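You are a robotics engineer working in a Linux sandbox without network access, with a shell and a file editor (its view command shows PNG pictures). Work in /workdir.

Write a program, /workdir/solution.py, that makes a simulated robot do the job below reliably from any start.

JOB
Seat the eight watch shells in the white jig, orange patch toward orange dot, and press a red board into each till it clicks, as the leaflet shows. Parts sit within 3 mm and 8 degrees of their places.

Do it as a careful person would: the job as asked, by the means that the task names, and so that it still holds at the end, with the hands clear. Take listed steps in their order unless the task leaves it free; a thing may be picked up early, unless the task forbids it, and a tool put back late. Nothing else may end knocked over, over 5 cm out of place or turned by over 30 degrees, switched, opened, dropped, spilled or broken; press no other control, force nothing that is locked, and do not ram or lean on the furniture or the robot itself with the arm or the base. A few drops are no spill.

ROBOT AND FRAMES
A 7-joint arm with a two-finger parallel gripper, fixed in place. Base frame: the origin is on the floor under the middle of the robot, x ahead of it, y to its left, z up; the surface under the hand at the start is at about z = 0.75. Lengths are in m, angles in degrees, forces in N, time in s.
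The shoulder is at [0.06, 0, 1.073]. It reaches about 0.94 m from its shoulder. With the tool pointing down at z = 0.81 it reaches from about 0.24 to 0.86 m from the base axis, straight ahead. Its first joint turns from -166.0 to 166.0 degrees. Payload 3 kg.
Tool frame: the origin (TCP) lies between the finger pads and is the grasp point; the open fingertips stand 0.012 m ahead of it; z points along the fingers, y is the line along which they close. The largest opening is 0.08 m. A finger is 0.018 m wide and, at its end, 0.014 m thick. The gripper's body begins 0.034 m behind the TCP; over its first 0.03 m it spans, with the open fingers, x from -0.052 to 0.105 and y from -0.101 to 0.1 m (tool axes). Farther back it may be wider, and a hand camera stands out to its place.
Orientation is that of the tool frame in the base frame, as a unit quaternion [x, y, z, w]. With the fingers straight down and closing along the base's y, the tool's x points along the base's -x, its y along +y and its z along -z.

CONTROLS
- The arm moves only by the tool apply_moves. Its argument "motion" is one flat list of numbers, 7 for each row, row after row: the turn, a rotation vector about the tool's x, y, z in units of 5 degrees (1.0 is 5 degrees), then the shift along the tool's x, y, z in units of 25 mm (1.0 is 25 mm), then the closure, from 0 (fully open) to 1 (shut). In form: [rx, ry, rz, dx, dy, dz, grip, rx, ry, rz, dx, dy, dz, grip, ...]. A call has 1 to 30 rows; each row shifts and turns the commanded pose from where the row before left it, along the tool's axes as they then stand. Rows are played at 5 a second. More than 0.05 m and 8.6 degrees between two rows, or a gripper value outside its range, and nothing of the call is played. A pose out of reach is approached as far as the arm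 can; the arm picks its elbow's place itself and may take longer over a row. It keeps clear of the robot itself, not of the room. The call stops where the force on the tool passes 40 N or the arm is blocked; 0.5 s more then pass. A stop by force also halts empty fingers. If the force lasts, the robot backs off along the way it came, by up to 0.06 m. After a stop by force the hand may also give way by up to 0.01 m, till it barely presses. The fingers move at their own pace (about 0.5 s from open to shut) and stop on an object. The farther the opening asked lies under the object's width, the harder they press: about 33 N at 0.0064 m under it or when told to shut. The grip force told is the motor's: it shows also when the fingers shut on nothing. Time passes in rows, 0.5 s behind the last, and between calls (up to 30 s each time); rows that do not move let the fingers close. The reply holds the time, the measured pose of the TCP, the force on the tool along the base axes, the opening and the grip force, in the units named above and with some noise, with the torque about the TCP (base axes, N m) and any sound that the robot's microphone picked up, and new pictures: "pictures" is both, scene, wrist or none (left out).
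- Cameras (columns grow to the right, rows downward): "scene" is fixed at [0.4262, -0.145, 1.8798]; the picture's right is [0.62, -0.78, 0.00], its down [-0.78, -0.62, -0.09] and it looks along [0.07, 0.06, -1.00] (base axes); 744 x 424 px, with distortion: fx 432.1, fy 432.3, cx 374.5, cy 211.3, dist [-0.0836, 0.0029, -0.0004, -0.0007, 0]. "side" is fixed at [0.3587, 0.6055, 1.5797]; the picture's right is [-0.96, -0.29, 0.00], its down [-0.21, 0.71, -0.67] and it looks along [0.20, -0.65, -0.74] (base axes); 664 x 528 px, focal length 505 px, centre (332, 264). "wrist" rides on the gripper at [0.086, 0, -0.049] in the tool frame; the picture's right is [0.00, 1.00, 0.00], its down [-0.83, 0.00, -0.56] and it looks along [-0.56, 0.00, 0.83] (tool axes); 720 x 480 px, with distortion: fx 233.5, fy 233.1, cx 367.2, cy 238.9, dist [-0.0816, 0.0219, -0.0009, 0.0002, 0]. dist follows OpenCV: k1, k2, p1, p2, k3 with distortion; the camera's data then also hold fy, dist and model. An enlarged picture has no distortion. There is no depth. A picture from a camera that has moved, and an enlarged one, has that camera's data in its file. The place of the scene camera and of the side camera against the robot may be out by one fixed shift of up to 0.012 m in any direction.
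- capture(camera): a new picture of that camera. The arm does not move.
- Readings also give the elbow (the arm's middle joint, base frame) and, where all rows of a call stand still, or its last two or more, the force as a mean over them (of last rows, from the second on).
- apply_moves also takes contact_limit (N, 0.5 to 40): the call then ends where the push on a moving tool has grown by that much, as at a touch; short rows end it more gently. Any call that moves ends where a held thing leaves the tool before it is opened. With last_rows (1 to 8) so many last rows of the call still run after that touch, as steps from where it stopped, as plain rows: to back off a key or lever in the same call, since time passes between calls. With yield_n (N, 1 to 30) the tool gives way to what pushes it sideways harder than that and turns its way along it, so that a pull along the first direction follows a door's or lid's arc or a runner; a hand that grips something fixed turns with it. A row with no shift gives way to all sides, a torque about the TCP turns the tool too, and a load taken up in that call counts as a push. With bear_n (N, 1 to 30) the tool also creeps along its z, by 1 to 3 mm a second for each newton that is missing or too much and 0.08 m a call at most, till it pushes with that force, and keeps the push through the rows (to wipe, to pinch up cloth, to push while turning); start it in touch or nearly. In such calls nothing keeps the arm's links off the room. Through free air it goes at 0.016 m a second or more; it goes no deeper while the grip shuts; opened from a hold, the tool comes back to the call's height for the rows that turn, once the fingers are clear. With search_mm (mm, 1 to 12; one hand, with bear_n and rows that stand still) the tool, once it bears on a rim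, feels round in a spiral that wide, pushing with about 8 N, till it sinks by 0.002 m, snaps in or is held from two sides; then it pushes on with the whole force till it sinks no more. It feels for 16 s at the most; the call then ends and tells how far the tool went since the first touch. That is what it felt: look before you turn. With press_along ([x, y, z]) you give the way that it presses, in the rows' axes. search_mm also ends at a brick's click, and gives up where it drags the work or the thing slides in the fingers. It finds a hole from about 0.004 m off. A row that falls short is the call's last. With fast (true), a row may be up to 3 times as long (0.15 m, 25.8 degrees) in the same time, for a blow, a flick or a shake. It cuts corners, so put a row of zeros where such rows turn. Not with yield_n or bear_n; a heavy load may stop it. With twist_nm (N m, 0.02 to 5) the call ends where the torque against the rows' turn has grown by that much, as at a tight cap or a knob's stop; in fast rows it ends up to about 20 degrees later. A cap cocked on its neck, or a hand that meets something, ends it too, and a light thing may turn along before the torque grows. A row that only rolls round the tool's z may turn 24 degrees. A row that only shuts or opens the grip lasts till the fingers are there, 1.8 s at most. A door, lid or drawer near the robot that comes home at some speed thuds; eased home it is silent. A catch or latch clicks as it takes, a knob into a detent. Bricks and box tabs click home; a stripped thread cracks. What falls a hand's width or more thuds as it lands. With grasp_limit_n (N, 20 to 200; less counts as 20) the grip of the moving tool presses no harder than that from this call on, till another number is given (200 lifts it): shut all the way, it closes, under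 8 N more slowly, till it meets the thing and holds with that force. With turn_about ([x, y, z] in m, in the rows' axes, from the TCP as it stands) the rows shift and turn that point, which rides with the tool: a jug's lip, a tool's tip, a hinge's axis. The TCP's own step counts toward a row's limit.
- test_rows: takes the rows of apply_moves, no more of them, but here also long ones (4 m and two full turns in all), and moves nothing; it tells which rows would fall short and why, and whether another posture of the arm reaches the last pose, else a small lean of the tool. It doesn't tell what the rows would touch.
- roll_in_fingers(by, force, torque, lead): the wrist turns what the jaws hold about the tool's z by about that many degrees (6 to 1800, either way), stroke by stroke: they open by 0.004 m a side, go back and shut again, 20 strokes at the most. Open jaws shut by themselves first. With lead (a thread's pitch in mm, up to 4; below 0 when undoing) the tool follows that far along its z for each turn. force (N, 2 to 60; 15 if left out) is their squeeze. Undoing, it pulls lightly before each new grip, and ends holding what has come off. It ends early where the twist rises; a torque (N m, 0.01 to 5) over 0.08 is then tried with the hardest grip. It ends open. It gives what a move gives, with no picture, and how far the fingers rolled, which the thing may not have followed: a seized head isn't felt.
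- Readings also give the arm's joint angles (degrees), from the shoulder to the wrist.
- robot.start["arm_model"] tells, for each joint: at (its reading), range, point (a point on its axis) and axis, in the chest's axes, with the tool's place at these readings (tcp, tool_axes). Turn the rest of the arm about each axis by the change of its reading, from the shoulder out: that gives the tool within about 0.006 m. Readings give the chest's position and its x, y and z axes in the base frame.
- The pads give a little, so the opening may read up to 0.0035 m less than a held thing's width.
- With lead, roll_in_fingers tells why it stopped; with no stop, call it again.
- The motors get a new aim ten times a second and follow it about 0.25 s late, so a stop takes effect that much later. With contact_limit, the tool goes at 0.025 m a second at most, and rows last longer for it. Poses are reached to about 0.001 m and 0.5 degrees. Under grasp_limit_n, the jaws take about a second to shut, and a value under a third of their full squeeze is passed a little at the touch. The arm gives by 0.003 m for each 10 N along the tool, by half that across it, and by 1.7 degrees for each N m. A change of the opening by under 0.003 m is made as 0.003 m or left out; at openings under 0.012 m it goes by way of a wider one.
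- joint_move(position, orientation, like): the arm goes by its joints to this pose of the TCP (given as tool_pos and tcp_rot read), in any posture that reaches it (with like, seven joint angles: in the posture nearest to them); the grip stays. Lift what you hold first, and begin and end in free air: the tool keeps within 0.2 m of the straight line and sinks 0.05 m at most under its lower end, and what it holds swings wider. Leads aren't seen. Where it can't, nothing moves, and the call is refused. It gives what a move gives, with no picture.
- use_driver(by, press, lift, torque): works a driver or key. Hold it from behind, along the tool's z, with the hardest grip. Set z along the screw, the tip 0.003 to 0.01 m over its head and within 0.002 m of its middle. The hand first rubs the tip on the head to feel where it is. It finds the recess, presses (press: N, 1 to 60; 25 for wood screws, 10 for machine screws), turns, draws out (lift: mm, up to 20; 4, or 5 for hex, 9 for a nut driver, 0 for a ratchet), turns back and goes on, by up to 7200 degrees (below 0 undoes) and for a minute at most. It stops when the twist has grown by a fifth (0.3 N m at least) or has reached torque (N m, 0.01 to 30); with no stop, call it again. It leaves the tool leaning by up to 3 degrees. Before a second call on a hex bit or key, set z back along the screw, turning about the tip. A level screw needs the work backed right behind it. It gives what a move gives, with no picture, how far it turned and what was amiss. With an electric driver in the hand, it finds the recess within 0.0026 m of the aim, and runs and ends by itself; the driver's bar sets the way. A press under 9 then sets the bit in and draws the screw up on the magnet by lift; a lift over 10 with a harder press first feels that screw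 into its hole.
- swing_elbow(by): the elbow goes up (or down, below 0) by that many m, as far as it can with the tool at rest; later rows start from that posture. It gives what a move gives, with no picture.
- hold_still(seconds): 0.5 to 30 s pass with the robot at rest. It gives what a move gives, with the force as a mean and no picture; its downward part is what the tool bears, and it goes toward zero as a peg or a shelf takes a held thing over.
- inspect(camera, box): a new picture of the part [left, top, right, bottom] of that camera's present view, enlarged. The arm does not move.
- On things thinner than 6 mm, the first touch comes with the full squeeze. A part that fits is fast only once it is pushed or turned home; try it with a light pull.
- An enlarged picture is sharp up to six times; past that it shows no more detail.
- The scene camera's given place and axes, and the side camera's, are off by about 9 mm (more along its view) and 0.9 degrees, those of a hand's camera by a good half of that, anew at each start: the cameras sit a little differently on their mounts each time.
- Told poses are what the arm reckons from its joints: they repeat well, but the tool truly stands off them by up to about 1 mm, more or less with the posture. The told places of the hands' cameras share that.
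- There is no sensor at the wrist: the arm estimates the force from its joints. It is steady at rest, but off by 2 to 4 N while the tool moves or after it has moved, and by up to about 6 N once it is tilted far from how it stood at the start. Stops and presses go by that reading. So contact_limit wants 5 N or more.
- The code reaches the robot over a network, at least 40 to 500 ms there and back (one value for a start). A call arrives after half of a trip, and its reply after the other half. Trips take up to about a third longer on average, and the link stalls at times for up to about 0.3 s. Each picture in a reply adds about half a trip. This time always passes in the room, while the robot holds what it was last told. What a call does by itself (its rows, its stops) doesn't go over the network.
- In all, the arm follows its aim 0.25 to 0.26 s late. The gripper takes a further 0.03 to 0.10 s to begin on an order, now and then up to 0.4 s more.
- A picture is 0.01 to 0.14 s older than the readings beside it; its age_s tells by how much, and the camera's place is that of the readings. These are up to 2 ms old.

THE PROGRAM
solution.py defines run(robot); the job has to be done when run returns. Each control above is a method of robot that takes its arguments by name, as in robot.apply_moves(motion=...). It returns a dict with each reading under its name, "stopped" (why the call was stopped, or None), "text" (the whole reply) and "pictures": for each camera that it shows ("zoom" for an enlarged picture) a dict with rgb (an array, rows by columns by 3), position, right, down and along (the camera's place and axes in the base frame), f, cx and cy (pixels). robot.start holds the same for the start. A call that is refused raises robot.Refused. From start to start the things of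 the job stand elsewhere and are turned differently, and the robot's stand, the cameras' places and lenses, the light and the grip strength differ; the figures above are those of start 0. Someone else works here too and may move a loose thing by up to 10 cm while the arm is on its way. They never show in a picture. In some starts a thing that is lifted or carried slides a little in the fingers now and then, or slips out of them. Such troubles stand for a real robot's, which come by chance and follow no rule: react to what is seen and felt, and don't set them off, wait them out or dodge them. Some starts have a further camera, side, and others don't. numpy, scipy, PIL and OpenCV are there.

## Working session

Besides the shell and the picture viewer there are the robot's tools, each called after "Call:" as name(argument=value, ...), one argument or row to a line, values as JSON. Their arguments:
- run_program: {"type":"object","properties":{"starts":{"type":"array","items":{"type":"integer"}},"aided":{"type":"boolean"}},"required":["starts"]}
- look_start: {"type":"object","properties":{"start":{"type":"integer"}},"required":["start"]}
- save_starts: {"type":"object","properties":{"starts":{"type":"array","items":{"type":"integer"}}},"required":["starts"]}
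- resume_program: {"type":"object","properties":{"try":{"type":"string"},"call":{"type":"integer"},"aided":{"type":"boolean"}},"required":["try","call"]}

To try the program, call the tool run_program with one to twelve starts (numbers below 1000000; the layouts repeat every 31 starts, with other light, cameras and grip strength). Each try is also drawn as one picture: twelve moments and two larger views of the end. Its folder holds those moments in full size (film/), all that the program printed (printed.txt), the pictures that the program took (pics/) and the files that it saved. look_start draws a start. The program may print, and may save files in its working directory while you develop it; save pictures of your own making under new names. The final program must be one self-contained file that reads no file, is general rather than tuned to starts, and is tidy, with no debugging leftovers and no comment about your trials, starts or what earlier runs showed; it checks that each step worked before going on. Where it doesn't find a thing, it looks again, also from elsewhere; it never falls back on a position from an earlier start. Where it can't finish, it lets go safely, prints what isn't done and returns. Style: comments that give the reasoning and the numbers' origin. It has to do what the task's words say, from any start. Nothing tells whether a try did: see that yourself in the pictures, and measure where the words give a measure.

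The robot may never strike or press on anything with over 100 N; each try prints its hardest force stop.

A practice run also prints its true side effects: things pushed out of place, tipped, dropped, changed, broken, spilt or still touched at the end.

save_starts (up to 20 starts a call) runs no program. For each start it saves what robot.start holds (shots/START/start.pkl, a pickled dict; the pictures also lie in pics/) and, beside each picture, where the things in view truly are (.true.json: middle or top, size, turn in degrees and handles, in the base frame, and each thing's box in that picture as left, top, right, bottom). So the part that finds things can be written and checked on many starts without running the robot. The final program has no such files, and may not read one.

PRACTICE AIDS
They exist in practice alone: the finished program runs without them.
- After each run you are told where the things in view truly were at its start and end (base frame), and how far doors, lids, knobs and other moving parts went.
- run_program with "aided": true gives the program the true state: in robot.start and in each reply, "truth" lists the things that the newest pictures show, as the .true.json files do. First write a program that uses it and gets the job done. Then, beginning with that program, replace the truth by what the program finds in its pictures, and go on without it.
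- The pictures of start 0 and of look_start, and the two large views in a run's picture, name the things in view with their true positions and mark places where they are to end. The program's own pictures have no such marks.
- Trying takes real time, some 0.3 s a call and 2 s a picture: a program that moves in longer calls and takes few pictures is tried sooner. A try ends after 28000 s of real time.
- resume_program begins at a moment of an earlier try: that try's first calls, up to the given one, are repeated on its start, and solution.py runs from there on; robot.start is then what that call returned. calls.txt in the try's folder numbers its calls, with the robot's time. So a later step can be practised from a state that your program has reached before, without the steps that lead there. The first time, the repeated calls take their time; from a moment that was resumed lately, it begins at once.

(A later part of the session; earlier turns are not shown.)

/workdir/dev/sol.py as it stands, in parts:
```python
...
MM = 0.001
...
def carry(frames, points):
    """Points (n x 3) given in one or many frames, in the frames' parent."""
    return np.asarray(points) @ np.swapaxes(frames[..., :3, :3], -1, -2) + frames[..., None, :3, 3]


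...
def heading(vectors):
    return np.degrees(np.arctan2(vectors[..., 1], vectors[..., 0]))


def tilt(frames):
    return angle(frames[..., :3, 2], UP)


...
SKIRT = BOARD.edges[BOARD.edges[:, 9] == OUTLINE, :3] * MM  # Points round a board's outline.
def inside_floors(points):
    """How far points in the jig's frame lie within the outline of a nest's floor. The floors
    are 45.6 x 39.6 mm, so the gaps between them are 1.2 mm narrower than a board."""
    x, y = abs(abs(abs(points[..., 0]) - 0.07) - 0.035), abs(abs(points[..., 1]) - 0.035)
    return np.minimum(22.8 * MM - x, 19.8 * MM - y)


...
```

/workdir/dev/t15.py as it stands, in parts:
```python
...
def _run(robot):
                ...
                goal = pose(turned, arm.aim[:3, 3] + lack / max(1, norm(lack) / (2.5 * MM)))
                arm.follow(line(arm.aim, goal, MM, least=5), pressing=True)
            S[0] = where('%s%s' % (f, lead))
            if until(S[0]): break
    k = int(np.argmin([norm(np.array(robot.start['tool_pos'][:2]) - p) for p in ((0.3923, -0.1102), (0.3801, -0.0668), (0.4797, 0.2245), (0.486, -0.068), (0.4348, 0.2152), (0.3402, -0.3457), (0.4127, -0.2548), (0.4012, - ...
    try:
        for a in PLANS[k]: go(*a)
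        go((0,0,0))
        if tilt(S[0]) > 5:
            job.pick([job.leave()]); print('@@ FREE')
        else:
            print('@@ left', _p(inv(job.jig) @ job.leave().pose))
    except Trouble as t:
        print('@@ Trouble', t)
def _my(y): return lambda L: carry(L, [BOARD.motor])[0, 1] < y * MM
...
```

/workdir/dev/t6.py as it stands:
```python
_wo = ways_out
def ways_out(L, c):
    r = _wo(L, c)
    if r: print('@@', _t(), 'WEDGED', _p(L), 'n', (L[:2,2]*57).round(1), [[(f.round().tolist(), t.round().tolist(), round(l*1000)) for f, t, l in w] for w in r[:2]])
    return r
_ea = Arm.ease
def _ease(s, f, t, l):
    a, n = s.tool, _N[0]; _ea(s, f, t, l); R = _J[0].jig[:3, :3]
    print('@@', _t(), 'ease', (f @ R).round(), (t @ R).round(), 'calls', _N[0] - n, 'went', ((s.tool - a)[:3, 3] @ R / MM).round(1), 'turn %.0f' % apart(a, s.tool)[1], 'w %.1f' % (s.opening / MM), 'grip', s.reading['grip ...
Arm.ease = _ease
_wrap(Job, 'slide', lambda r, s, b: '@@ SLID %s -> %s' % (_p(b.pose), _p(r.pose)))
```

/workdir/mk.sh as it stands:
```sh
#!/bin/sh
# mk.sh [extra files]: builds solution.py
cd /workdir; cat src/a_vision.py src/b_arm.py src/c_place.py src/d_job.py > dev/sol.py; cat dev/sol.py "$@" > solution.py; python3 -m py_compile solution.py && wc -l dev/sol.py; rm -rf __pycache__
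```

```bash
cd /workdir && cat > dev/wl2.sh <<'E'
#!/bin/sh
for d in "$@"; do echo "== $d"; grep '@@' $d/log.txt | sed 's/  */ /g; s/\[ /[/g; s/ \]/]/g; s/\. / /g; s/\.\]/]/g; s/, /,/g; s/^@@ //' | cut -c1-190; done
E
chmod +x dev/wl2.sh; dev/wl2.sh runs/061_start*
```

```text
== runs/061_start105
grip 25.4
60 #33 start [68.9 -14.5 -0.8] yaw -79.1 n [3 0.8] motor [48.4 -23.5 3.4] under 1.3 2.2 F [3 4 -3] M [0.29 0.2 -0.09] w 2.6 h [-2 10] 
66 #38 (14,-27,0)(0,0,-1.4) [69 -15.4 -0.4] yaw -79.5 n [3 0.8] motor [48.4 -24.3 3.8] under 1.5 2.2 F [11 -21 0] M [0.14 0.15 -0.2] w 2.6 h [-1 10] 
72 #43 (14,-27,0)(0,0,-0.7) [69.3 -16.3 -0.1] yaw -79.9 n [3 1] motor [48.7 -25 4.1] under 1.4 2.4 F [14 -25 0] M [0.1 0.21 -0.07] w 2.6 h [-1 10] 
79 #48 (14,-27,0)(0,0,-0.2) [69.4 -17.5 -0.4] yaw -80.5 n [2.9 1.1] motor [48.7 -26 3.8] under 1.4 2.4 F [14 -28 -0] M [0.07 0.21 0.09] w 3.0 h [-1 10] 
85 #53 (14,-27,0)(0,0,0.7) [69.3 -19.5 -0.2] yaw -80.3 n [2.8 1.4] motor [48.6 -28 4] under 1.8 2.3 F [14 -24 0] M [0.19 0.23 0.09] w 3.0 h [-1 10] 
92 #58 (14,-27,0)(0,0,0.5) [69.6 -21 -0.7] yaw -80.3 n [2.7 1.3] motor [48.9 -29.5 3.4] under 1.7 2.6 F [15 -30 0] M [0.16 0.19 0.12] w 3.0 h [-2 10] 
98 #63 (18,0,0)(0,0,-6) [69.5 -22.4 -0.8] yaw -81.6 n [3 1.3] motor [48.6 -30.5 3.5] under 1.9 2.2 F [18 -1 -2] M [0.08 0.27 -0.52] w 3.3 h [-2 11] 
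105 #68 (18,0,0)(0,0,-6) [69.5 -22.9 -0.6] yaw -81.8 n [3.2 1.3] motor [48.7 -30.9 3.7] under 1.9 2.2 F [19 1 -0] M [0.09 0.27 -0.48] w 3.3 h [-2 10] 
111 #73 (18,0,0)(0,0,-6) [69.5 -23.8 -0.6] yaw -82.2 n [2.8 1.4] motor [48.6 -31.6 3.7] under 2.0 2.1 F [17 -0 1] M [0.11 0.25 -0.49] w 3.3 h [-1 10] 
118 #78 (18,0,0)(0,0,-6) [69.6 -24.6 -0.5] yaw -82.5 n [3.2 1.2] motor [48.6 -32.3 3.8] under 2.0 2.1 F [19 1 0] M [0.06 0.14 -0.49] w 3.3 h [-1 10] 
124 #83 (18,0,0)(0,0,-6) [69.4 -25.3 -0.3] yaw -82.7 n [3 1.6] motor [48.4 -32.9 4.1] under 2.2 1.9 F [19 0 0] M [0.08 0.15 -0.49] w 3.3 h [-1 10] 
131 #88 (18,0,0)(0,0,-6) [69.5 -25.8 -0.4] yaw -82.8 n [3.1 1.4] motor [48.5 -33.4 4] under 2.1 2.0 F [18 1 0] M [0.02 0.15 -0.51] w 3.3 h [-1 10] 
137 #93 (18,0,0)(0,0,-6) [69.4 -26.5 -0.2] yaw -83.1 n [3.1 1.4] motor [48.3 -34 4.1] under 2.3 1.8 F [18 1 0] M [0.03 0.17 -0.58] w 3.3 h [-1 10] 
144 #98 (18,0,0)(0,0,-6) [69.7 -27 -1] yaw -83.2 n [3.1 1.2] motor [48.6 -34.5 3.4] under 2.0 2.0 F [18 -1 1] M [0.13 -0 -0.63] w 3.7 h [-2 11] 
151 #103 (18,0,0)(0,0,-6) [69.4 -28 0] yaw -83.4 n [3.3 1.5] motor [48.3 -35.4 4.4] under 2.4 1.7 F [18 2 0] M [0.09 0.03 -0.62] w 3.3 h [-1 10] 
158 #108 (18,0,0)(0,0,-6) [69.5 -28.5 -0.3] yaw -83.5 n [3.3 1.4] motor [48.4 -35.9 4.1] under 2.3 1.8 F [19 0 0] M [0.05 0.22 -0.52] w 3.7 h [-1 10] 
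164 #113 (0,0,0)(0,0,0) [69 -29.4 -0.3] yaw -82.9 n [2.9 2.1] motor [47.9 -36.9 4.1] under 3.1 1.4 F [4 2 -0] M [0.3 -0.04 -0.26] w 2.6 h [-1 10] 
left [69.2 -29.3 0.2] yaw -82.9 tilt 3.7
== runs/061_start12
grip 29.1
65 #35 start [69.1 -14.8 -0.3] yaw -79.3 n [3.1 1.1] motor [48.6 -23.8 4] under 1.3 2.4 F [-1 5 -0] M [0.1 0.07 0.16] w 2.6 h [-1 9] 
72 #40 (8,-27,0)(0,0,-4.1) [69.1 -15.3 -0.6] yaw -81.5 n [3.1 0.7] motor [48.3 -23.5 3.6] under 1.4 1.9 F [4 -19 -0] M [-0.04 0.02 -0.25] w 2.5 h [-1 9] 
79 #45 (8,-27,0)(0,0,-0.8) [69.4 -16.2 -0.5] yaw -81.9 n [3.1 0.8] motor [48.6 -24.2 3.8] under 1.1 2.1 F [7 -24 -0] M [-0.02 -0.07 0.06] w 2.6 h [-1 9] 
86 #50 (8,-27,0)(0,0,-0.1) [69.6 -17.7 -0.7] yaw -82.6 n [3.1 0.7] motor [48.6 -25.4 3.5] under 1.1 2.1 F [8 -26 1] M [-0.02 -0.24 0.23] w 2.7 h [-1 9] 
93 #55 (8,-27,0)(0,0,0.9) [69.6 -19.6 -0.6] yaw -82.2 n [3.3 0.7] motor [48.7 -27.5 3.7] under 1.4 2.2 F [8 -26 1] M [-0.02 -0.33 0.2] w 2.7 h [-1 10] 
100 #60 (8,-27,0)(0,0,0.4) [69.9 -21.4 -0.9] yaw -82.0 n [3.1 0.8] motor [49 -29.4 3.4] under 1.4 2.5 F [10 -26 1] M [0 -0.34 0.14] w 2.7 h [-1 10] 
107 #65 (8,-27,0)(0,0,0.1) [69.6 -23.5 -0.6] yaw -81.9 n [3.2 1.2] motor [48.8 -31.5 3.7] under 1.9 2.3 F [8 -24 -2] M [0 -0.43 0.11] w 2.6 h [-1 9] 
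114 #70 (8,-27,0)(0,0,-0.1) [70 -25.2 -1.2] yaw -81.6 n [3.1 0.8] motor [49.2 -33.3 3.1] under 1.8 2.7 F [8 -25 1] M [0.02 -0.46 0.07] w 2.6 h [-2 10] 
121 #75 (18,-4,0)(0,0,-6) [69.6 -27.1 -0.5] yaw -82.9 n [3.2 1.3] motor [48.6 -34.7 3.8] under 2.1 2.0 F [17 -5 -0] M [-0.04 -0.09 -0.46] w 3.0 h [-1 10] 
129 #80 (18,-4,0)(0,0,-6) [69.5 -28 -0.8] yaw -83.4 n [3.5 1.2] motor [48.5 -35.4 3.6] under 2.3 1.9 F [19 -2 -2] M [-0.26 -0.14 -0.44] w 3.3 h [-1 10] 
136 #85 (18,-4,0)(0,0,-6) [69.6 -29 -0.4] yaw -83.6 n [3.5 1.4] motor [48.6 -36.3 4.1] under 2.2 1.9 F [18 -3 -0] M [-0.28 -0.11 -0.34] w 3.4 h [-1 9] 
143 #90 (18,-4,0)(0,0,-6) [69.6 -30.1 -0.7] yaw -83.8 n [3.5 1.4] motor [48.5 -37.3 3.7] under 2.3 1.9 F [19 -2 -1] M [-0.09 -0.18 -0.36] w 3.4 h [-1 10] 
150 #95 (18,-4,0)(0,0,-6) [69.8 -30.6 -0.4] yaw -83.8 n [3.3 1.5] motor [48.6 -37.9 4] under 2.2 2.0 F [18 -4 -0] M [-0.1 -0.19 -0.35] w 3.4 h [-1 9] 
157 #100 (18,-4,0)(0,0,-6) [69.5 -31.7 -0.5] yaw -83.9 n [3.5 1.2] motor [48.4 -38.9 4] under 2.5 1.7 F [19 -2 -1] M [-0.08 -0.21 -0.36] w 3.4 h [-0 9] 
164 #105 (18,-4,0)(0,0,-6) [69.7 -32.4 -1.1] yaw -84.4 n [2.6 0.5] motor [48.5 -39.5 3] under 2.2 1.8 F [18 -1 -1] M [-0.15 -0.23 -0.36] w 3.5 h [-0 10] 
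172 #110 (18,-4,0)(0,0,-6) [69.4 -33.2 -0.4] yaw -85.1 n [2.9 0.7] motor [48.1 -40 3.8] under 2.4 1.3 F [18 -3 -1] M [-0.14 -0.3 -0.35] w 3.3 h [1 10] 
179 #115 (18,-4,0)(0,0,-6) [69.5 -34 -0.6] yaw -85.5 n [3.1 0.5] motor [48.1 -40.6 3.6] under 2.2 1.3 F [20 -2 -1] M [-0.18 -0.18 -0.37] w 3.3 h [0 10] 
186 #120 (18,-4,0)(0,0,-6) [69.6 -34.4 -0.5] yaw -86.5 n [2.8 0.4] motor [48.1 -40.7 3.6] under 1.9 1.1 F [17 -2 0] M [-0.11 -0.21 -0.38] w 3.2 h [0 10] 
193 #125 (0,0,0)(0,0,0) [69.6 -34.6 -1.1] yaw -86.3 n [2.9 0.2] motor [48.2 -41 3] under 1.9 1.2 F [3 -3 3] M [0.04 -0.23 0.06] w 2.6 h [-0 11] 
left [69 -35.3 -0.4] yaw -86.4 tilt 3.5
== runs/061_start43
grip 27.2
62 #31 start [68.7 -14.9 -0.5] yaw -79.1 n [3.1 0.8] motor [48.2 -23.9 3.8] under 1.5 2.0 F [0 8 -7] M [-0.01 0.31 0.05] w 2.6 h [-2 10] 
69 #36 (8,-27,0)(0,0,-2.8) [68.8 -15.4 -0.3] yaw -80.8 n [3.2 0.6] motor [48.1 -23.8 3.9] under 1.6 1.7 F [5 -20 -0] M [-0.24 0.29 -0.1] w 2.6 h [-2 10] 
76 #41 (8,-27,0)(0,0,-0.4) [68.8 -16.2 -0.6] yaw -81.6 n [3.3 0.3] motor [48 -24.4 3.7] under 1.7 1.5 F [9 -25 -2] M [-0.26 0.27 0.29] w 2.6 h [-2 11] 
84 #46 (8,-27,0)(0,0,0.9) [69 -18.1 -0.5] yaw -82.5 n [3.1 0.6] motor [48 -25.9 3.7] under 1.7 1.5 F [8 -24 -1] M [-0.16 0.18 0.43] w 2.9 h [-2 10] 
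91 #51 (8,-27,0)(0,0,2.3) [69 -20 -0.4] yaw -82.4 n [2.9 1.1] motor [48.1 -27.8 3.9] under 2.0 1.6 F [8 -24 -1] M [-0.15 0.11 0.41] w 2.9 h [-2 10] 
98 #56 (8,-27,0)(0,0,2.1) [69.2 -22.1 -0.5] yaw -82.0 n [2.9 1] motor [48.3 -30 3.7] under 2.0 1.8 F [10 -26 -1] M [-0.21 -0.1 0.37] w 2.9 h [-2 11] 
105 #61 (8,-27,0)(0,0,1.5) [69.3 -23.9 -0.6] yaw -81.7 n [3.1 1.2] motor [48.4 -32 3.7] under 2.3 2.0 F [9 -23 -1] M [-0.17 -0.03 0.33] w 2.9 h [-2 11] 
113 #66 (8,-27,0)(0,0,1.1) [69.2 -26.3 -0.3] yaw -81.8 n [3.1 1.6] motor [48.3 -34.3 4.1] under 2.6 1.9 F [7 -25 1] M [-0.21 0.02 0.25] w 2.9 h [-2 10] 
120 #71 (12,-12,0)(0,0,-6) [69.2 -27.9 -0.8] yaw -83.6 n [3.2 1.1] motor [48.1 -35.3 3.6] under 2.5 1.5 F [13 -10 -2] M [-0.1 0.15 -0.41] w 3.2 h [-2 11] 
128 #76 (12,-12,0)(0,0,-6) [69 -29.4 -0.8] yaw -85.7 n [2.9 0.4] motor [47.6 -36 3.3] under 2.4 0.8 F [13 -10 1] M [-0.2 0.2 -0.33] w 3.2 h [-2 11] 
135 #81 (12,-12,0)(0,0,-6) [69 -30.5 -0.8] yaw -87.9 n [2.7 0.3] motor [47.3 -36.3 3.3] under 2.1 0.2 F [12 -11 -1] M [-0.13 0.06 -0.37] w 2.9 h [-2 12] 
143 #86 (12,-12,0)(0,0,-6) [68.9 -31.7 -0.7] yaw -89.9 n [3 0.4] motor [47.1 -36.7 3.5] under 1.7 -0.4 F [12 -13 2] M [-0.05 0.12 -0.39] w 3.2 h [-2 12] 
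150 #91 (12,-12,0)(0,0,-6) [68.6 -32.9 -0.3] yaw -91.6 n [2.9 0.5] motor [46.6 -37.2 3.8] under 2.4 -0.4 F [13 -11 2] M [-0.08 0.14 -0.4] w 3.2 h [-1 12] 
158 #96 (12,-12,0)(0,0,-6) [68.7 -34 -0.6] yaw -93.0 n [2.9 0.6] motor [46.6 -37.8 3.6] under 2.7 -0.2 F [12 -10 -1] M [-0.09 0.19 -0.44] w 3.2 h [-1 12] 
165 #101 (12,-12,0)(0,0,-6) [68.7 -35.1 -0.5] yaw -93.9 n [3 0.4] motor [46.6 -38.6 3.7] under 2.9 0.0 F [13 -10 0] M [-0.18 0.1 -0.49] w 3.2 h [-1 12] 
173 #106 (12,-12,0)(0,0,-6) [68.6 -35.9 -0.1] yaw -95.0 n [3 0.4] motor [46.4 -38.9 4.1] under 3.3 0.1 F [13 -10 -1] M [-0.16 0.03 -0.48] w 3.2 h [-1 12] 
180 #111 (12,-12,0)(0,0,-6) [69.1 -36.9 -0.8] yaw -95.9 n [2.9 0] motor [46.9 -39.6 3.3] under 2.9 0.8 F [14 -11 -1] M [-0.33 0.01 -0.39] w 3.2 h [-2 13] 
187 #116 (12,-12,0)(0,0,-6) [69 -37.6 -0.8] yaw -96.8 n [2.8 0.3] motor [46.7 -39.9 3.4] under 3.3 0.8 F [14 -12 0] M [-0.29 0.05 -0.41] w 3.2 h [-1 13] 
194 #121 (0,0,0)(0,0,0) [68.7 -38 -0.7] yaw -96.6 n [2.5 0.8] motor [46.4 -40.4 3.3] under 3.4 0.4 F [3 -1 -1] M [-0.09 -0 0.02] w 2.6 h [-1 13] 
left [68.6 -38.1 -0.5] yaw -96.3 tilt 3.1
== runs/061_start74
grip 32.0
68 #35 start [68.5 -14.5 -0.3] yaw -79.1 n [3.2 1] motor [48 -23.5 4] under 1.7 1.8 F [-2 2 -4] M [0.41 0.08 -0.29] w 2.5 h [-2 10] 
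75 #40 (14,-27,0)(0,0,-4.4) [68.6 -15.3 -0.4] yaw -82.0 n [3.3 0.9] motor [47.7 -23.3 3.9] under 1.7 1.3 F [8 -21 -1] M [-0.03 -0.01 -0.41] w 2.8 h [-2 10] 
82 #45 (14,-27,0)(0,0,-0.0) [68.8 -16.9 -0.2] yaw -83.2 n [2.9 0.9] motor [47.7 -24.4 4] under 1.7 1.2 F [14 -25 1] M [0.02 0.14 -0.16] w 2.8 h [-2 10] 
90 #50 (14,-27,0)(0,0,1.7) [68.9 -18.1 -0.4] yaw -82.9 n [3.2 0.7] motor [47.9 -25.7 3.9] under 1.7 1.4 F [14 -25 -0] M [0.03 0.16 -0.18] w 2.8 h [-2 10] 
96 #55 (14,-27,0)(0,0,1.3) [69.1 -19.4 -0.8] yaw -82.9 n [2.7 1.2] motor [48.1 -27 3.4] under 1.7 1.5 F [13 -24 -0] M [0.03 0.12 -0.22] w 2.8 h [-2 10] 
104 #60 (14,-27,0)(0,0,1.3) [69.2 -21.1 -0.9] yaw -82.3 n [2.7 1.3] motor [48.2 -28.9 3.3] under 2.0 1.7 F [14 -26 -1] M [0.06 -0.22 -0.27] w 2.8 h [-3 11] 
111 #65 (14,-27,0)(0,0,0.5) [69.4 -23.2 -1] yaw -81.8 n [3.1 1.3] motor [48.5 -31.2 3.3] under 2.0 2.1 F [14 -25 -1] M [0.07 -0.2 -0.31] w 2.8 h [-3 11] 
118 #70 (14,-27,0)(0,0,-0.2) [69.2 -25.2 -0.7] yaw -81.4 n [3.3 1.7] motor [48.4 -33.3 3.8] under 2.6 2.0 F [14 -23 0] M [0 -0.13 -0.32] w 2.5 h [-3 10] 
126 #75 (26,0,0)(0,-3,-7) [69.4 -26.8 -0.9] yaw -81.6 n [3.5 1.5] motor [48.6 -34.8 3.6] under 2.5 2.1 F [21 -1 -2] M [0 -0.07 -0.86] w 3.4 h [-0 11] 
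Trouble the board slipped out of the fingers
```

```bash
cd /workdir && cat > dev/t15p.py <<'E'
def _yaw(a): return lambda L: heading(L[:3, 0]) < a
_out = lambda L: tilt(L) > 9
PLANS = [
 [((-12,4,0),(0,0,-5),6,None,_yaw(-94)), ((0,-32,0),(0,0,-6),14,None,_out)],
 [((-12,4,0),(0,0,-5),6,None,_yaw(-94)), ((-15,-28,0),(0,0,-7),14,None,_out)],
 [((-12,4,0),(0,0,-5),6,None,_yaw(-94)), ((10,-32,0),(0,0,-6),14,None,_out)],
 [((-12,4,0),(0,0,-5),6,None,_yaw(-94)), ((-5,-15,0),(0,0,-10),14,None,_out)],
]
E
./mk.sh dev/debug.py dev/t6.py dev/t15.py dev/t15p.py
```

```text
1736 dev/sol.py
```

Call:
run_program(
  starts=[12,43,74,105],
)

```text
start 12: the program ran to its end; ended at 234 s after 149 calls; force stops 0; side effects: none; picture: runs/062_start12/film.png
truly, at the start (base frame, m): bare watch shell middle [0.454, 0.31, 0.759], turned -86.0 degrees; bare watch shell middle [0.449, 0.236, 0.759], turned -93.0 degrees; bare watch shell middle [0.51, 0.306, 0.759], turned 76.0 degrees; bare watch shell middle [0.505, 0.232, 0.759], turned -96.0 degrees; bare watch shell middle [0.566, 0.303, 0.759], turned -104.0 degrees; bare watch shell middle [0.561, 0.229, 0.759], turned 90.0 degrees; bare watch shell middle [0.622, 0.299, 0.759], turned -95.0 degrees; bare watch shell middle [0.617, 0.226, 0.759], turned -84.0 degrees; red watch board middle [0.482, -0.362, 0.761], turned -91.0 degrees; red watch board middle [0.586, -0.11, 0.773], turned -169.0 degrees; red watch board middle [0.45, -0.058, 0.761], turned -41.0 degrees; red watch board middle [0.739, -0.496, 0.761], turned 3.0 degrees; red watch board middle [0.639, -0.499, 0.762], turned -23.0 degrees; red watch board middle [0.854, -0.324, 0.761], turned -171.0 degrees; red watch board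 middle [0.828, -0.389, 0.761], turned 75.0 degrees; red watch board middle [0.696, -0.337, 0.773], turned 123.0 degrees
truly, at the end (base frame, m): bare watch shell middle [0.454, 0.31, 0.759], turned -86.0 degrees; bare watch shell middle [0.449, 0.236, 0.759], turned -93.0 degrees; bare watch shell middle [0.51, 0.306, 0.759], turned 76.0 degrees; bare watch shell middle [0.505, 0.232, 0.759], turned -96.0 degrees; bare watch shell middle [0.566, 0.303, 0.759], turned -104.0 degrees; bare watch shell middle [0.561, 0.229, 0.759], turned 90.0 degrees; bare watch shell middle [0.622, 0.299, 0.759], turned -95.0 degrees; bare watch shell middle [0.617, 0.226, 0.759], turned -84.0 degrees; red watch board middle [0.482, -0.362, 0.761], turned -91.0 degrees; red watch board middle [0.569, -0.107, 0.773], turned 164.0 degrees; red watch board middle [0.45, -0.058, 0.761], turned -41.0 degrees; red watch board middle [0.739, -0.496, 0.761], turned 3.0 degrees; red watch board middle [0.639, -0.499, 0.762], turned -23.0 degrees; red watch board middle [0.854, -0.324, 0.761], turned -171.0 degrees; red watch board middle [0.828, -0.389, 0.761], turned 75.0 degrees; red watch board middle [0.696, -0.337, 0.773], turned 123.0 degrees
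real 174 cpu 8 troubles 0

start 43: the program ran to its end; ended at 216 s after 136 calls; force stops 0; side effects: none; picture: runs/062_start43/film.png
truly, at the start (base frame, m): bare watch shell middle [0.454, 0.31, 0.759], turned -86.0 degrees; bare watch shell middle [0.449, 0.236, 0.759], turned -93.0 degrees; bare watch shell middle [0.51, 0.306, 0.759], turned 76.0 degrees; bare watch shell middle [0.505, 0.232, 0.759], turned -96.0 degrees; bare watch shell middle [0.566, 0.303, 0.759], turned -104.0 degrees; bare watch shell middle [0.561, 0.229, 0.759], turned 90.0 degrees; bare watch shell middle [0.622, 0.299, 0.759], turned -95.0 degrees; bare watch shell middle [0.617, 0.226, 0.759], turned -84.0 degrees; red watch board middle [0.482, -0.362, 0.761], turned -91.0 degrees; red watch board middle [0.586, -0.11, 0.773], turned -169.0 degrees; red watch board middle [0.45, -0.058, 0.761], turned -41.0 degrees; red watch board middle [0.739, -0.496, 0.761], turned 3.0 degrees; red watch board middle [0.639, -0.499, 0.762], turned -23.0 degrees; red watch board middle [0.854, -0.324, 0.761], turned -171.0 degrees; red watch board middle [0.828, -0.389, 0.761], turned 75.0 degrees; red watch board middle [0.696, -0.337, 0.773], turned 123.0 degrees
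truly, at the end (base frame, m): bare watch shell middle [0.454, 0.31, 0.759], turned -86.0 degrees; bare watch shell middle [0.449, 0.236, 0.759], turned -93.0 degrees; bare watch shell middle [0.51, 0.306, 0.759], turned 76.0 degrees; bare watch shell middle [0.505, 0.232, 0.759], turned -96.0 degrees; bare watch shell middle [0.566, 0.303, 0.759], turned -104.0 degrees; bare watch shell middle [0.561, 0.229, 0.759], turned 90.0 degrees; bare watch shell middle [0.622, 0.299, 0.759], turned -95.0 degrees; bare watch shell middle [0.617, 0.226, 0.759], turned -84.0 degrees; red watch board middle [0.482, -0.362, 0.761], turned -91.0 degrees; red watch board middle [0.57, -0.107, 0.773], turned 167.0 degrees; red watch board middle [0.45, -0.058, 0.761], turned -41.0 degrees; red watch board middle [0.739, -0.496, 0.761], turned 3.0 degrees; red watch board middle [0.639, -0.499, 0.762], turned -23.0 degrees; red watch board middle [0.854, -0.324, 0.761], turned -171.0 degrees; red watch board middle [0.828, -0.389, 0.761], turned 75.0 degrees; red watch board middle [0.696, -0.337, 0.773], turned 123.0 degrees
real 166 cpu 8 troubles 0

start 74: the program ran to its end; ended at 218 s after 139 calls; force stops 0; side effects: none; picture: runs/062_start74/film.png
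truly, at the start (base frame, m): bare watch shell middle [0.454, 0.31, 0.759], turned -86.0 degrees; bare watch shell middle [0.449, 0.236, 0.759], turned -93.0 degrees; bare watch shell middle [0.51, 0.306, 0.759], turned 76.0 degrees; bare watch shell middle [0.505, 0.232, 0.759], turned -96.0 degrees; bare watch shell middle [0.566, 0.303, 0.759], turned -104.0 degrees; bare watch shell middle [0.561, 0.229, 0.759], turned 90.0 degrees; bare watch shell middle [0.622, 0.299, 0.759], turned -95.0 degrees; bare watch shell middle [0.617, 0.226, 0.759], turned -84.0 degrees; red watch board middle [0.482, -0.362, 0.761], turned -91.0 degrees; red watch board middle [0.586, -0.11, 0.773], turned -169.0 degrees; red watch board middle [0.45, -0.058, 0.761], turned -41.0 degrees; red watch board middle [0.739, -0.496, 0.761], turned 3.0 degrees; red watch board middle [0.639, -0.499, 0.762], turned -23.0 degrees; red watch board middle [0.854, -0.324, 0.761], turned -171.0 degrees; red watch board middle [0.828, -0.389, 0.761], turned 75.0 degrees; red watch board middle [0.696, -0.337, 0.773], turned 123.0 degrees
truly, at the end (base frame, m): bare watch shell middle [0.454, 0.31, 0.759], turned -86.0 degrees; bare watch shell middle [0.449, 0.236, 0.759], turned -93.0 degrees; bare watch shell middle [0.51, 0.306, 0.759], turned 76.0 degrees; bare watch shell middle [0.505, 0.232, 0.759], turned -96.0 degrees; bare watch shell middle [0.566, 0.303, 0.759], turned -104.0 degrees; bare watch shell middle [0.561, 0.229, 0.759], turned 90.0 degrees; bare watch shell middle [0.622, 0.299, 0.759], turned -95.0 degrees; bare watch shell middle [0.617, 0.226, 0.759], turned -84.0 degrees; red watch board middle [0.482, -0.362, 0.761], turned -91.0 degrees; red watch board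 middle [0.568, -0.107, 0.773], turned 165.0 degrees; red watch board middle [0.45, -0.058, 0.761], turned -41.0 degrees; red watch board middle [0.739, -0.496, 0.761], turned 3.0 degrees; red watch board middle [0.639, -0.499, 0.762], turned -23.0 degrees; red watch board middle [0.854, -0.324, 0.761], turned -171.0 degrees; red watch board middle [0.828, -0.389, 0.761], turned 75.0 degrees; red watch board middle [0.696, -0.337, 0.773], turned 123.0 degrees
real 167 cpu 8 troubles 0

start 105: the program ran to its end; ended at 193 s after 138 calls; force stops 0; side effects: none; picture: runs/062_start105/film.png
truly, at the start (base frame, m): bare watch shell middle [0.454, 0.31, 0.759], turned -86.0 degrees; bare watch shell middle [0.449, 0.236, 0.759], turned -93.0 degrees; bare watch shell middle [0.51, 0.306, 0.759], turned 76.0 degrees; bare watch shell middle [0.505, 0.232, 0.759], turned -96.0 degrees; bare watch shell middle [0.566, 0.303, 0.759], turned -104.0 degrees; bare watch shell middle [0.561, 0.229, 0.759], turned 90.0 degrees; bare watch shell middle [0.622, 0.299, 0.759], turned -95.0 degrees; bare watch shell middle [0.617, 0.226, 0.759], turned -84.0 degrees; red watch board middle [0.482, -0.362, 0.761], turned -91.0 degrees; red watch board middle [0.586, -0.11, 0.773], turned -169.0 degrees; red watch board middle [0.45, -0.058, 0.761], turned -41.0 degrees; red watch board middle [0.739, -0.496, 0.761], turned 3.0 degrees; red watch board middle [0.639, -0.499, 0.762], turned -23.0 degrees; red watch board middle [0.854, -0.324, 0.761], turned -171.0 degrees; red watch board middle [0.828, -0.389, 0.761], turned 75.0 degrees; red watch board middle [0.696, -0.337, 0.773], turned 123.0 degrees
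truly, at the end (base frame, m): bare watch shell middle [0.454, 0.31, 0.759], turned -86.0 degrees; bare watch shell middle [0.449, 0.236, 0.759], turned -93.0 degrees; bare watch shell middle [0.51, 0.306, 0.759], turned 76.0 degrees; bare watch shell middle [0.505, 0.232, 0.759], turned -96.0 degrees; bare watch shell middle [0.566, 0.303, 0.759], turned -104.0 degrees; bare watch shell middle [0.561, 0.229, 0.759], turned 90.0 degrees; bare watch shell middle [0.622, 0.299, 0.759], turned -95.0 degrees; bare watch shell middle [0.617, 0.226, 0.759], turned -84.0 degrees; red watch board middle [0.482, -0.362, 0.761], turned -91.0 degrees; red watch board middle [0.58, -0.108, 0.773], turned 174.0 degrees; red watch board middle [0.45, -0.058, 0.761], turned -41.0 degrees; red watch board middle [0.739, -0.496, 0.761], turned 3.0 degrees; red watch board middle [0.639, -0.499, 0.762], turned -23.0 degrees; red watch board middle [0.854, -0.324, 0.761], turned -171.0 degrees; red watch board middle [0.828, -0.389, 0.761], turned 75.0 degrees; red watch board middle [0.696, -0.337, 0.773], turned 123.0 degrees
real 150 cpu 4 troubles 0
```

```bash
cd /workdir && dev/wl2.sh runs/062_start* | awk '/==|left|FREE|Trouble/ || NR%2==0'
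```

```text
== runs/062_start105
grip 24.8
65 #38 (-12,4,0)(0,0,-5) [68.9 -15.1 -0.3] yaw -83.6 n [2.9 -0.6] motor [47.8 -22.6 3.7] under 1.5 1.2 F [-7 4 1] M [0.15 0.38 -0.18] w 3.0 h [-2 10] 
78 #48 (-12,4,0)(0,0,-5) [68.8 -17.6 -0.5] yaw -90.6 n [3.1 -0.5] motor [46.9 -22.4 3.7] under 2.0 -0.6 F [-11 6 -1] M [0.18 0.15 -0.35] w 3.0 h [-2 10] 
91 #58 (-12,4,0)(0,0,-5) [68.9 -19.7 -0.3] yaw -96.2 n [2.8 -0.8] motor [46.7 -22.4 3.7] under 3.2 0.1 F [-12 5 -0] M [0.18 0.2 -0.31] w 3.0 h [-3 9] 
104 #68 (-5,-15,0)(0,0,-10) [69.2 -20 -0.3] yaw -96.3 n [2.9 -0.8] motor [47 -22.6 3.8] under 2.9 0.4 F [-4 -17 -1] M [-0.1 0.05 -0.39] w 4.8 h [-3 9] 
116 #78 (-5,-15,0)(0,0,-10) [69 -20.4 -0.5] yaw -96.2 n [3 -0.7] motor [46.8 -23 3.6] under 3.2 0.2 F [-6 -14 -0] M [-0.03 0.09 -0.43] w 4.8 h [-3 10] 
129 #88 (-5,-15,0)(0,0,-10) [69.3 -20.8 -0.4] yaw -96.8 n [2.9 -0.5] motor [47 -23.2 3.7] under 3.0 0.5 F [-5 -14 1] M [-0.03 0.09 -0.44] w 4.8 h [-3 10] 
142 #98 (-5,-15,0)(0,0,-10) [69.3 -21.4 -0.5] yaw -96.9 n [2.8 -0.6] motor [47.1 -23.7 3.5] under 3.0 0.7 F [-6 -15 -1] M [-0.01 0.08 -0.43] w 4.8 h [-3 10] 
155 #108 (-5,-15,0)(0,0,-10) [69.4 -21.9 -0.6] yaw -96.8 n [2.9 -0.8] motor [47.1 -24.3 3.5] under 2.9 0.7 F [-5 -15 -0] M [-0.05 0.11 -0.44] w 4.4 h [-3 10] 
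168 #118 (-5,-15,0)(0,0,-10) [69.1 -22.5 -0.5] yaw -96.9 n [2.7 -0.6] motor [46.8 -24.8 3.5] under 3.2 0.6 F [-5 -15 0] M [-0.04 0.1 -0.45] w 4.4 h [-3 10] 
180 #128 (-5,-15,0)(0,0,-10) [69.3 -23.2 -0.4] yaw -96.8 n [2.9 -0.5] motor [47 -25.6 3.8] under 3.0 0.8 F [-5 -14 0] M [-0.09 0.03 -0.42] w 4.8 h [-3 10] 
left [69.1 -22.8 -0.3] yaw -96.1 tilt 3.1
== runs/062_start12
grip 29.0
94 #49 (-12,4,0)(0,0,-5) [68.7 -15 -0.1] yaw -83.3 n [3.3 -0.6] motor [47.6 -22.6 4] under 1.7 1.0 F [-7 6 0] M [0.11 0.03 -0.04] w 2.7 h [-2 10] 
108 #59 (-12,4,0)(0,0,-5) [68.7 -17.4 0] yaw -90.2 n [3.2 -0.4] motor [46.9 -22.3 4.2] under 1.9 -0.6 F [-10 6 -1] M [-0.02 0.06 0.12] w 2.7 h [-2 10] 
122 #69 (-12,4,0)(0,0,-5) [68.8 -19.1 -0.7] yaw -96.1 n [2.8 -0.5] motor [46.5 -21.8 3.4] under 3.3 -0.2 F [-12 2 1] M [0.21 -0.07 -0.26] w 2.7 h [-2 11] 
135 #79 (0,-32,0)(0,0,-6) [69 -20.5 -0.4] yaw -96.9 n [3.2 -0.6] motor [46.8 -22.9 3.9] under 3.3 0.3 F [-1 -31 0] M [-0.26 -0.01 -0.39] w 3.4 h [-3 10] 
149 #89 (0,-32,0)(0,0,-6) [69.3 -22.7 -0.4] yaw -97.1 n [2.9 -0.3] motor [47 -24.9 3.7] under 3.1 0.8 F [1 -30 1] M [-0.27 -0.07 -0.39] w 3.5 h [-3 10] 
163 #99 (0,-32,0)(0,0,-6) [69.4 -24.8 -0.2] yaw -97.0 n [3.1 -0.1] motor [47.2 -27.1 3.9] under 2.9 1.1 F [-0 -32 -1] M [-0.3 -0.11 -0.25] w 3.6 h [-3 10] 
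177 #109 (0,-32,0)(0,0,-6) [69.2 -27.2 -0.7] yaw -97.0 n [2.7 0] motor [47 -29.5 3.4] under 3.1 1.1 F [1 -30 -0] M [-0.22 -0.02 -0.32] w 3.5 h [-3 11] 
192 #119 (0,-32,0)(0,0,-6) [69.2 -29.9 -0.7] yaw -96.9 n [2.9 0] motor [46.9 -32.2 3.4] under 3.1 1.0 F [-1 -31 -0] M [-0.18 0.02 -0.37] w 3.6 h [-3 11] 
206 #129 (0,-32,0)(0,0,-6) [69 -32.7 -0.2] yaw -97.3 n [3.6 -0.4] motor [46.8 -34.9 4.2] under 3.4 0.9 F [-0 -31 -0] M [-0.18 0.04 -0.36] w 3.4 h [-2 10] 
220 #139 (0,-32,0)(0,0,-6) [69.1 -35.6 -0.4] yaw -105.3 n [3.5 -1.8] motor [46.7 -34.8 4] under 5.0 2.0 F [3 -31 1] M [-0.27 -0.11 -0.03] w 2.7 h [-3 11] 
left [69 -35.8 -0.5] yaw -106.3 tilt 4.5
== runs/062_start43
grip 26.8
69 #36 (-12,4,0)(0,0,-5) [69.3 -14.6 -0.4] yaw -82.9 n [2.9 -0.3] motor [48.2 -22.3 3.7] under 1.1 1.7 F [-10 6 1] M [0.04 0.63 -0.61] w 2.9 h [-1 9] 
83 #46 (-12,4,0)(0,0,-5) [69.1 -16.7 -0.7] yaw -90.0 n [2.8 -0.7] motor [47.3 -21.8 3.3] under 1.5 -0.2 F [-11 5 -0] M [-0.16 0.25 -0.18] w 2.6 h [-1 10] 
98 #56 (-12,4,0)(0,0,-5) [69.3 -18.7 -0.6] yaw -96.5 n [2.8 -0.3] motor [47 -21.2 3.5] under 2.9 0.3 F [-11 4 -1] M [-0 0.22 -0.37] w 2.9 h [-1 10] 
112 #66 (-15,-28,0)(0,0,-7) [69.3 -20.2 -0.5] yaw -97.0 n [2.9 -0.8] motor [47.1 -22.5 3.6] under 3.0 0.6 F [-14 -27 0] M [-0.3 0.13 -0.39] w 3.8 h [-3 11] 
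127 #76 (-15,-28,0)(0,0,-7) [69.3 -22 -0.3] yaw -97.0 n [2.9 -0.4] motor [47 -24.3 3.8] under 3.0 0.7 F [-13 -28 0] M [-0.31 0.06 -0.35] w 3.8 h [-4 11] 
142 #86 (-15,-28,0)(0,0,-7) [69.4 -24 -0.4] yaw -97.0 n [2.9 -0.4] motor [47.1 -26.3 3.7] under 2.9 1.1 F [-13 -28 -2] M [-0.36 0.13 -0.31] w 3.8 h [-4 11] 
157 #96 (-15,-28,0)(0,0,-7) [69.4 -25.9 -0.6] yaw -96.8 n [2.8 -0] motor [47.2 -28.2 3.5] under 2.9 1.2 F [-14 -28 1] M [-0.39 -0.01 -0.36] w 3.8 h [-4 11] 
172 #106 (-15,-28,0)(0,0,-7) [69.4 -28.1 -0.7] yaw -96.7 n [3 -0] motor [47.2 -30.5 3.5] under 2.8 1.2 F [-15 -26 1] M [-0.41 0.01 -0.31] w 3.8 h [-4 11] 
186 #116 (-15,-28,0)(0,0,-7) [69.8 -30.7 -0.8] yaw -96.8 n [2.7 0.1] motor [47.6 -33 3.3] under 2.4 1.7 F [-15 -25 -2] M [-0.37 0.06 -0.31] w 3.8 h [-5 11] 
201 #126 (-15,-28,0)(0,0,-7) [69.2 -33.8 -0.3] yaw -101.2 n [3.4 -1] motor [46.9 -34.5 4] under 4.0 1.7 F [-11 -25 -1] M [-0.36 0.16 -0.23] w 2.9 h [-5 11] 
left [69 -34.1 -0.2] yaw -103.1 tilt 4.2
== runs/062_start74
grip 31.3
73 #39 (-12,4,0)(0,0,-5) [69 -14.8 -0.4] yaw -82.6 n [2.9 -0.2] motor [48 -22.6 3.7] under 1.4 1.5 F [-10 4 -1] M [0.22 0.65 -0.67] w 2.5 h [-1 10] 
87 #49 (-12,4,0)(0,0,-5) [69 -16.1 -0.4] yaw -87.1 n [3.1 -0.3] motor [47.5 -22.2 3.7] under 1.5 0.4 F [-10 5 0] M [0.04 0.31 -0.43] w 2.5 h [-1 10] 
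101 #59 (-12,4,0)(0,0,-5) [68.9 -18.5 -0.3] yaw -94.3 n [2.9 -0.5] motor [46.8 -21.9 3.8] under 2.8 -0.2 F [-10 5 -0] M [0.01 0.21 -0.3] w 2.5 h [-1 9] 
116 #69 (10,-32,0)(0,0,-6) [69.4 -20.2 -0.4] yaw -96.9 n [3.1 -0.6] motor [47.1 -22.5 3.8] under 2.9 0.6 F [8 -30 0] M [-0.28 -0.05 -0.66] w 3.1 h [-1 10] 
130 #79 (10,-32,0)(0,0,-6) [69.3 -22.4 -0.3] yaw -97.0 n [3.1 -0.2] motor [47 -24.6 3.9] under 3.0 0.8 F [9 -33 1] M [-0.26 0.07 -0.53] w 3.4 h [-1 10] 
145 #89 (10,-32,0)(0,0,-6) [69.4 -24.9 -0.3] yaw -96.9 n [3.1 -0.1] motor [47.2 -27.3 3.9] under 2.8 1.1 F [10 -31 0] M [-0.34 0.17 -0.61] w 3.4 h [-1 10] 
159 #99 (10,-32,0)(0,0,-6) [69.6 -27.4 -0.9] yaw -96.7 n [3 -0.1] motor [47.4 -29.8 3.3] under 2.6 1.4 F [10 -30 0] M [-0.33 0.18 -0.63] w 3.4 h [-1 11] 
174 #109 (10,-32,0)(0,0,-6) [69.3 -30.2 -0.3] yaw -96.6 n [3.1 0.2] motor [47 -32.6 3.9] under 3.0 1.1 F [11 -30 0] M [-0.34 0.21 -0.6] w 3.4 h [-1 10] 
189 #119 (10,-32,0)(0,0,-6) [69.3 -33.3 -0.1] yaw -97.6 n [3.5 -0.7] motor [47 -35.4 4.3] under 3.2 1.2 F [12 -30 -1] M [-0.02 0.16 -0.72] w 3.1 h [-1 10] 
204 #129 (10,-32,0)(0,0,-6) [69.3 -36 -0.4] yaw -104.6 n [3.5 -1.4] motor [47 -35.4 4] under 4.7 2.2 F [12 -32 -1] M [-0.3 0.13 -0.27] w 2.8 h [-1 11] 
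left [68.9 -36.2 -0.1] yaw -104.9 tilt 4.2
```

```bash
cd /workdir && cat > dev/t15p.py <<'E'
def _yaw(a): return lambda L: heading(L[:3, 0]) < a or heading(L[:3, 0]) > 0
def _y(y): return lambda L: L[1, 3] < y * MM
_out = lambda L: inside_floors(carry(L, SKIRT)).max() < -MM
PLANS = [
 [((0,-32,0),(0,0,5),16,-92,_y(-36)), ((0,-32,0),(0,0,-3),12,None,_my(-47)), ((-20,-25,0),(0,0,-6),20,None,_out)],
 [((0,-32,0),(0,0,5),26,-92,_my(-47)), ((0,-32,0),(0,0,-6),12,None,_yaw(-120)), ((-20,-25,0),(0,0,-6),20,None,_out)],
 [((-12,-28,0),(0,0,-4),44,None,_out)],
 [((0,-25,0),(0,0,5),26,-92,_my(-47)), ((-14,-20,0),(0,0,-6),30,None,_out)],
]
E
sed -i 's/if tilt(S\[0\]) > 5:/if _out(S[0]):/' dev/t15.py
./mk.sh dev/debug.py dev/t6.py dev/t15.py dev/t15p.py
```

```text
1736 dev/sol.py
```

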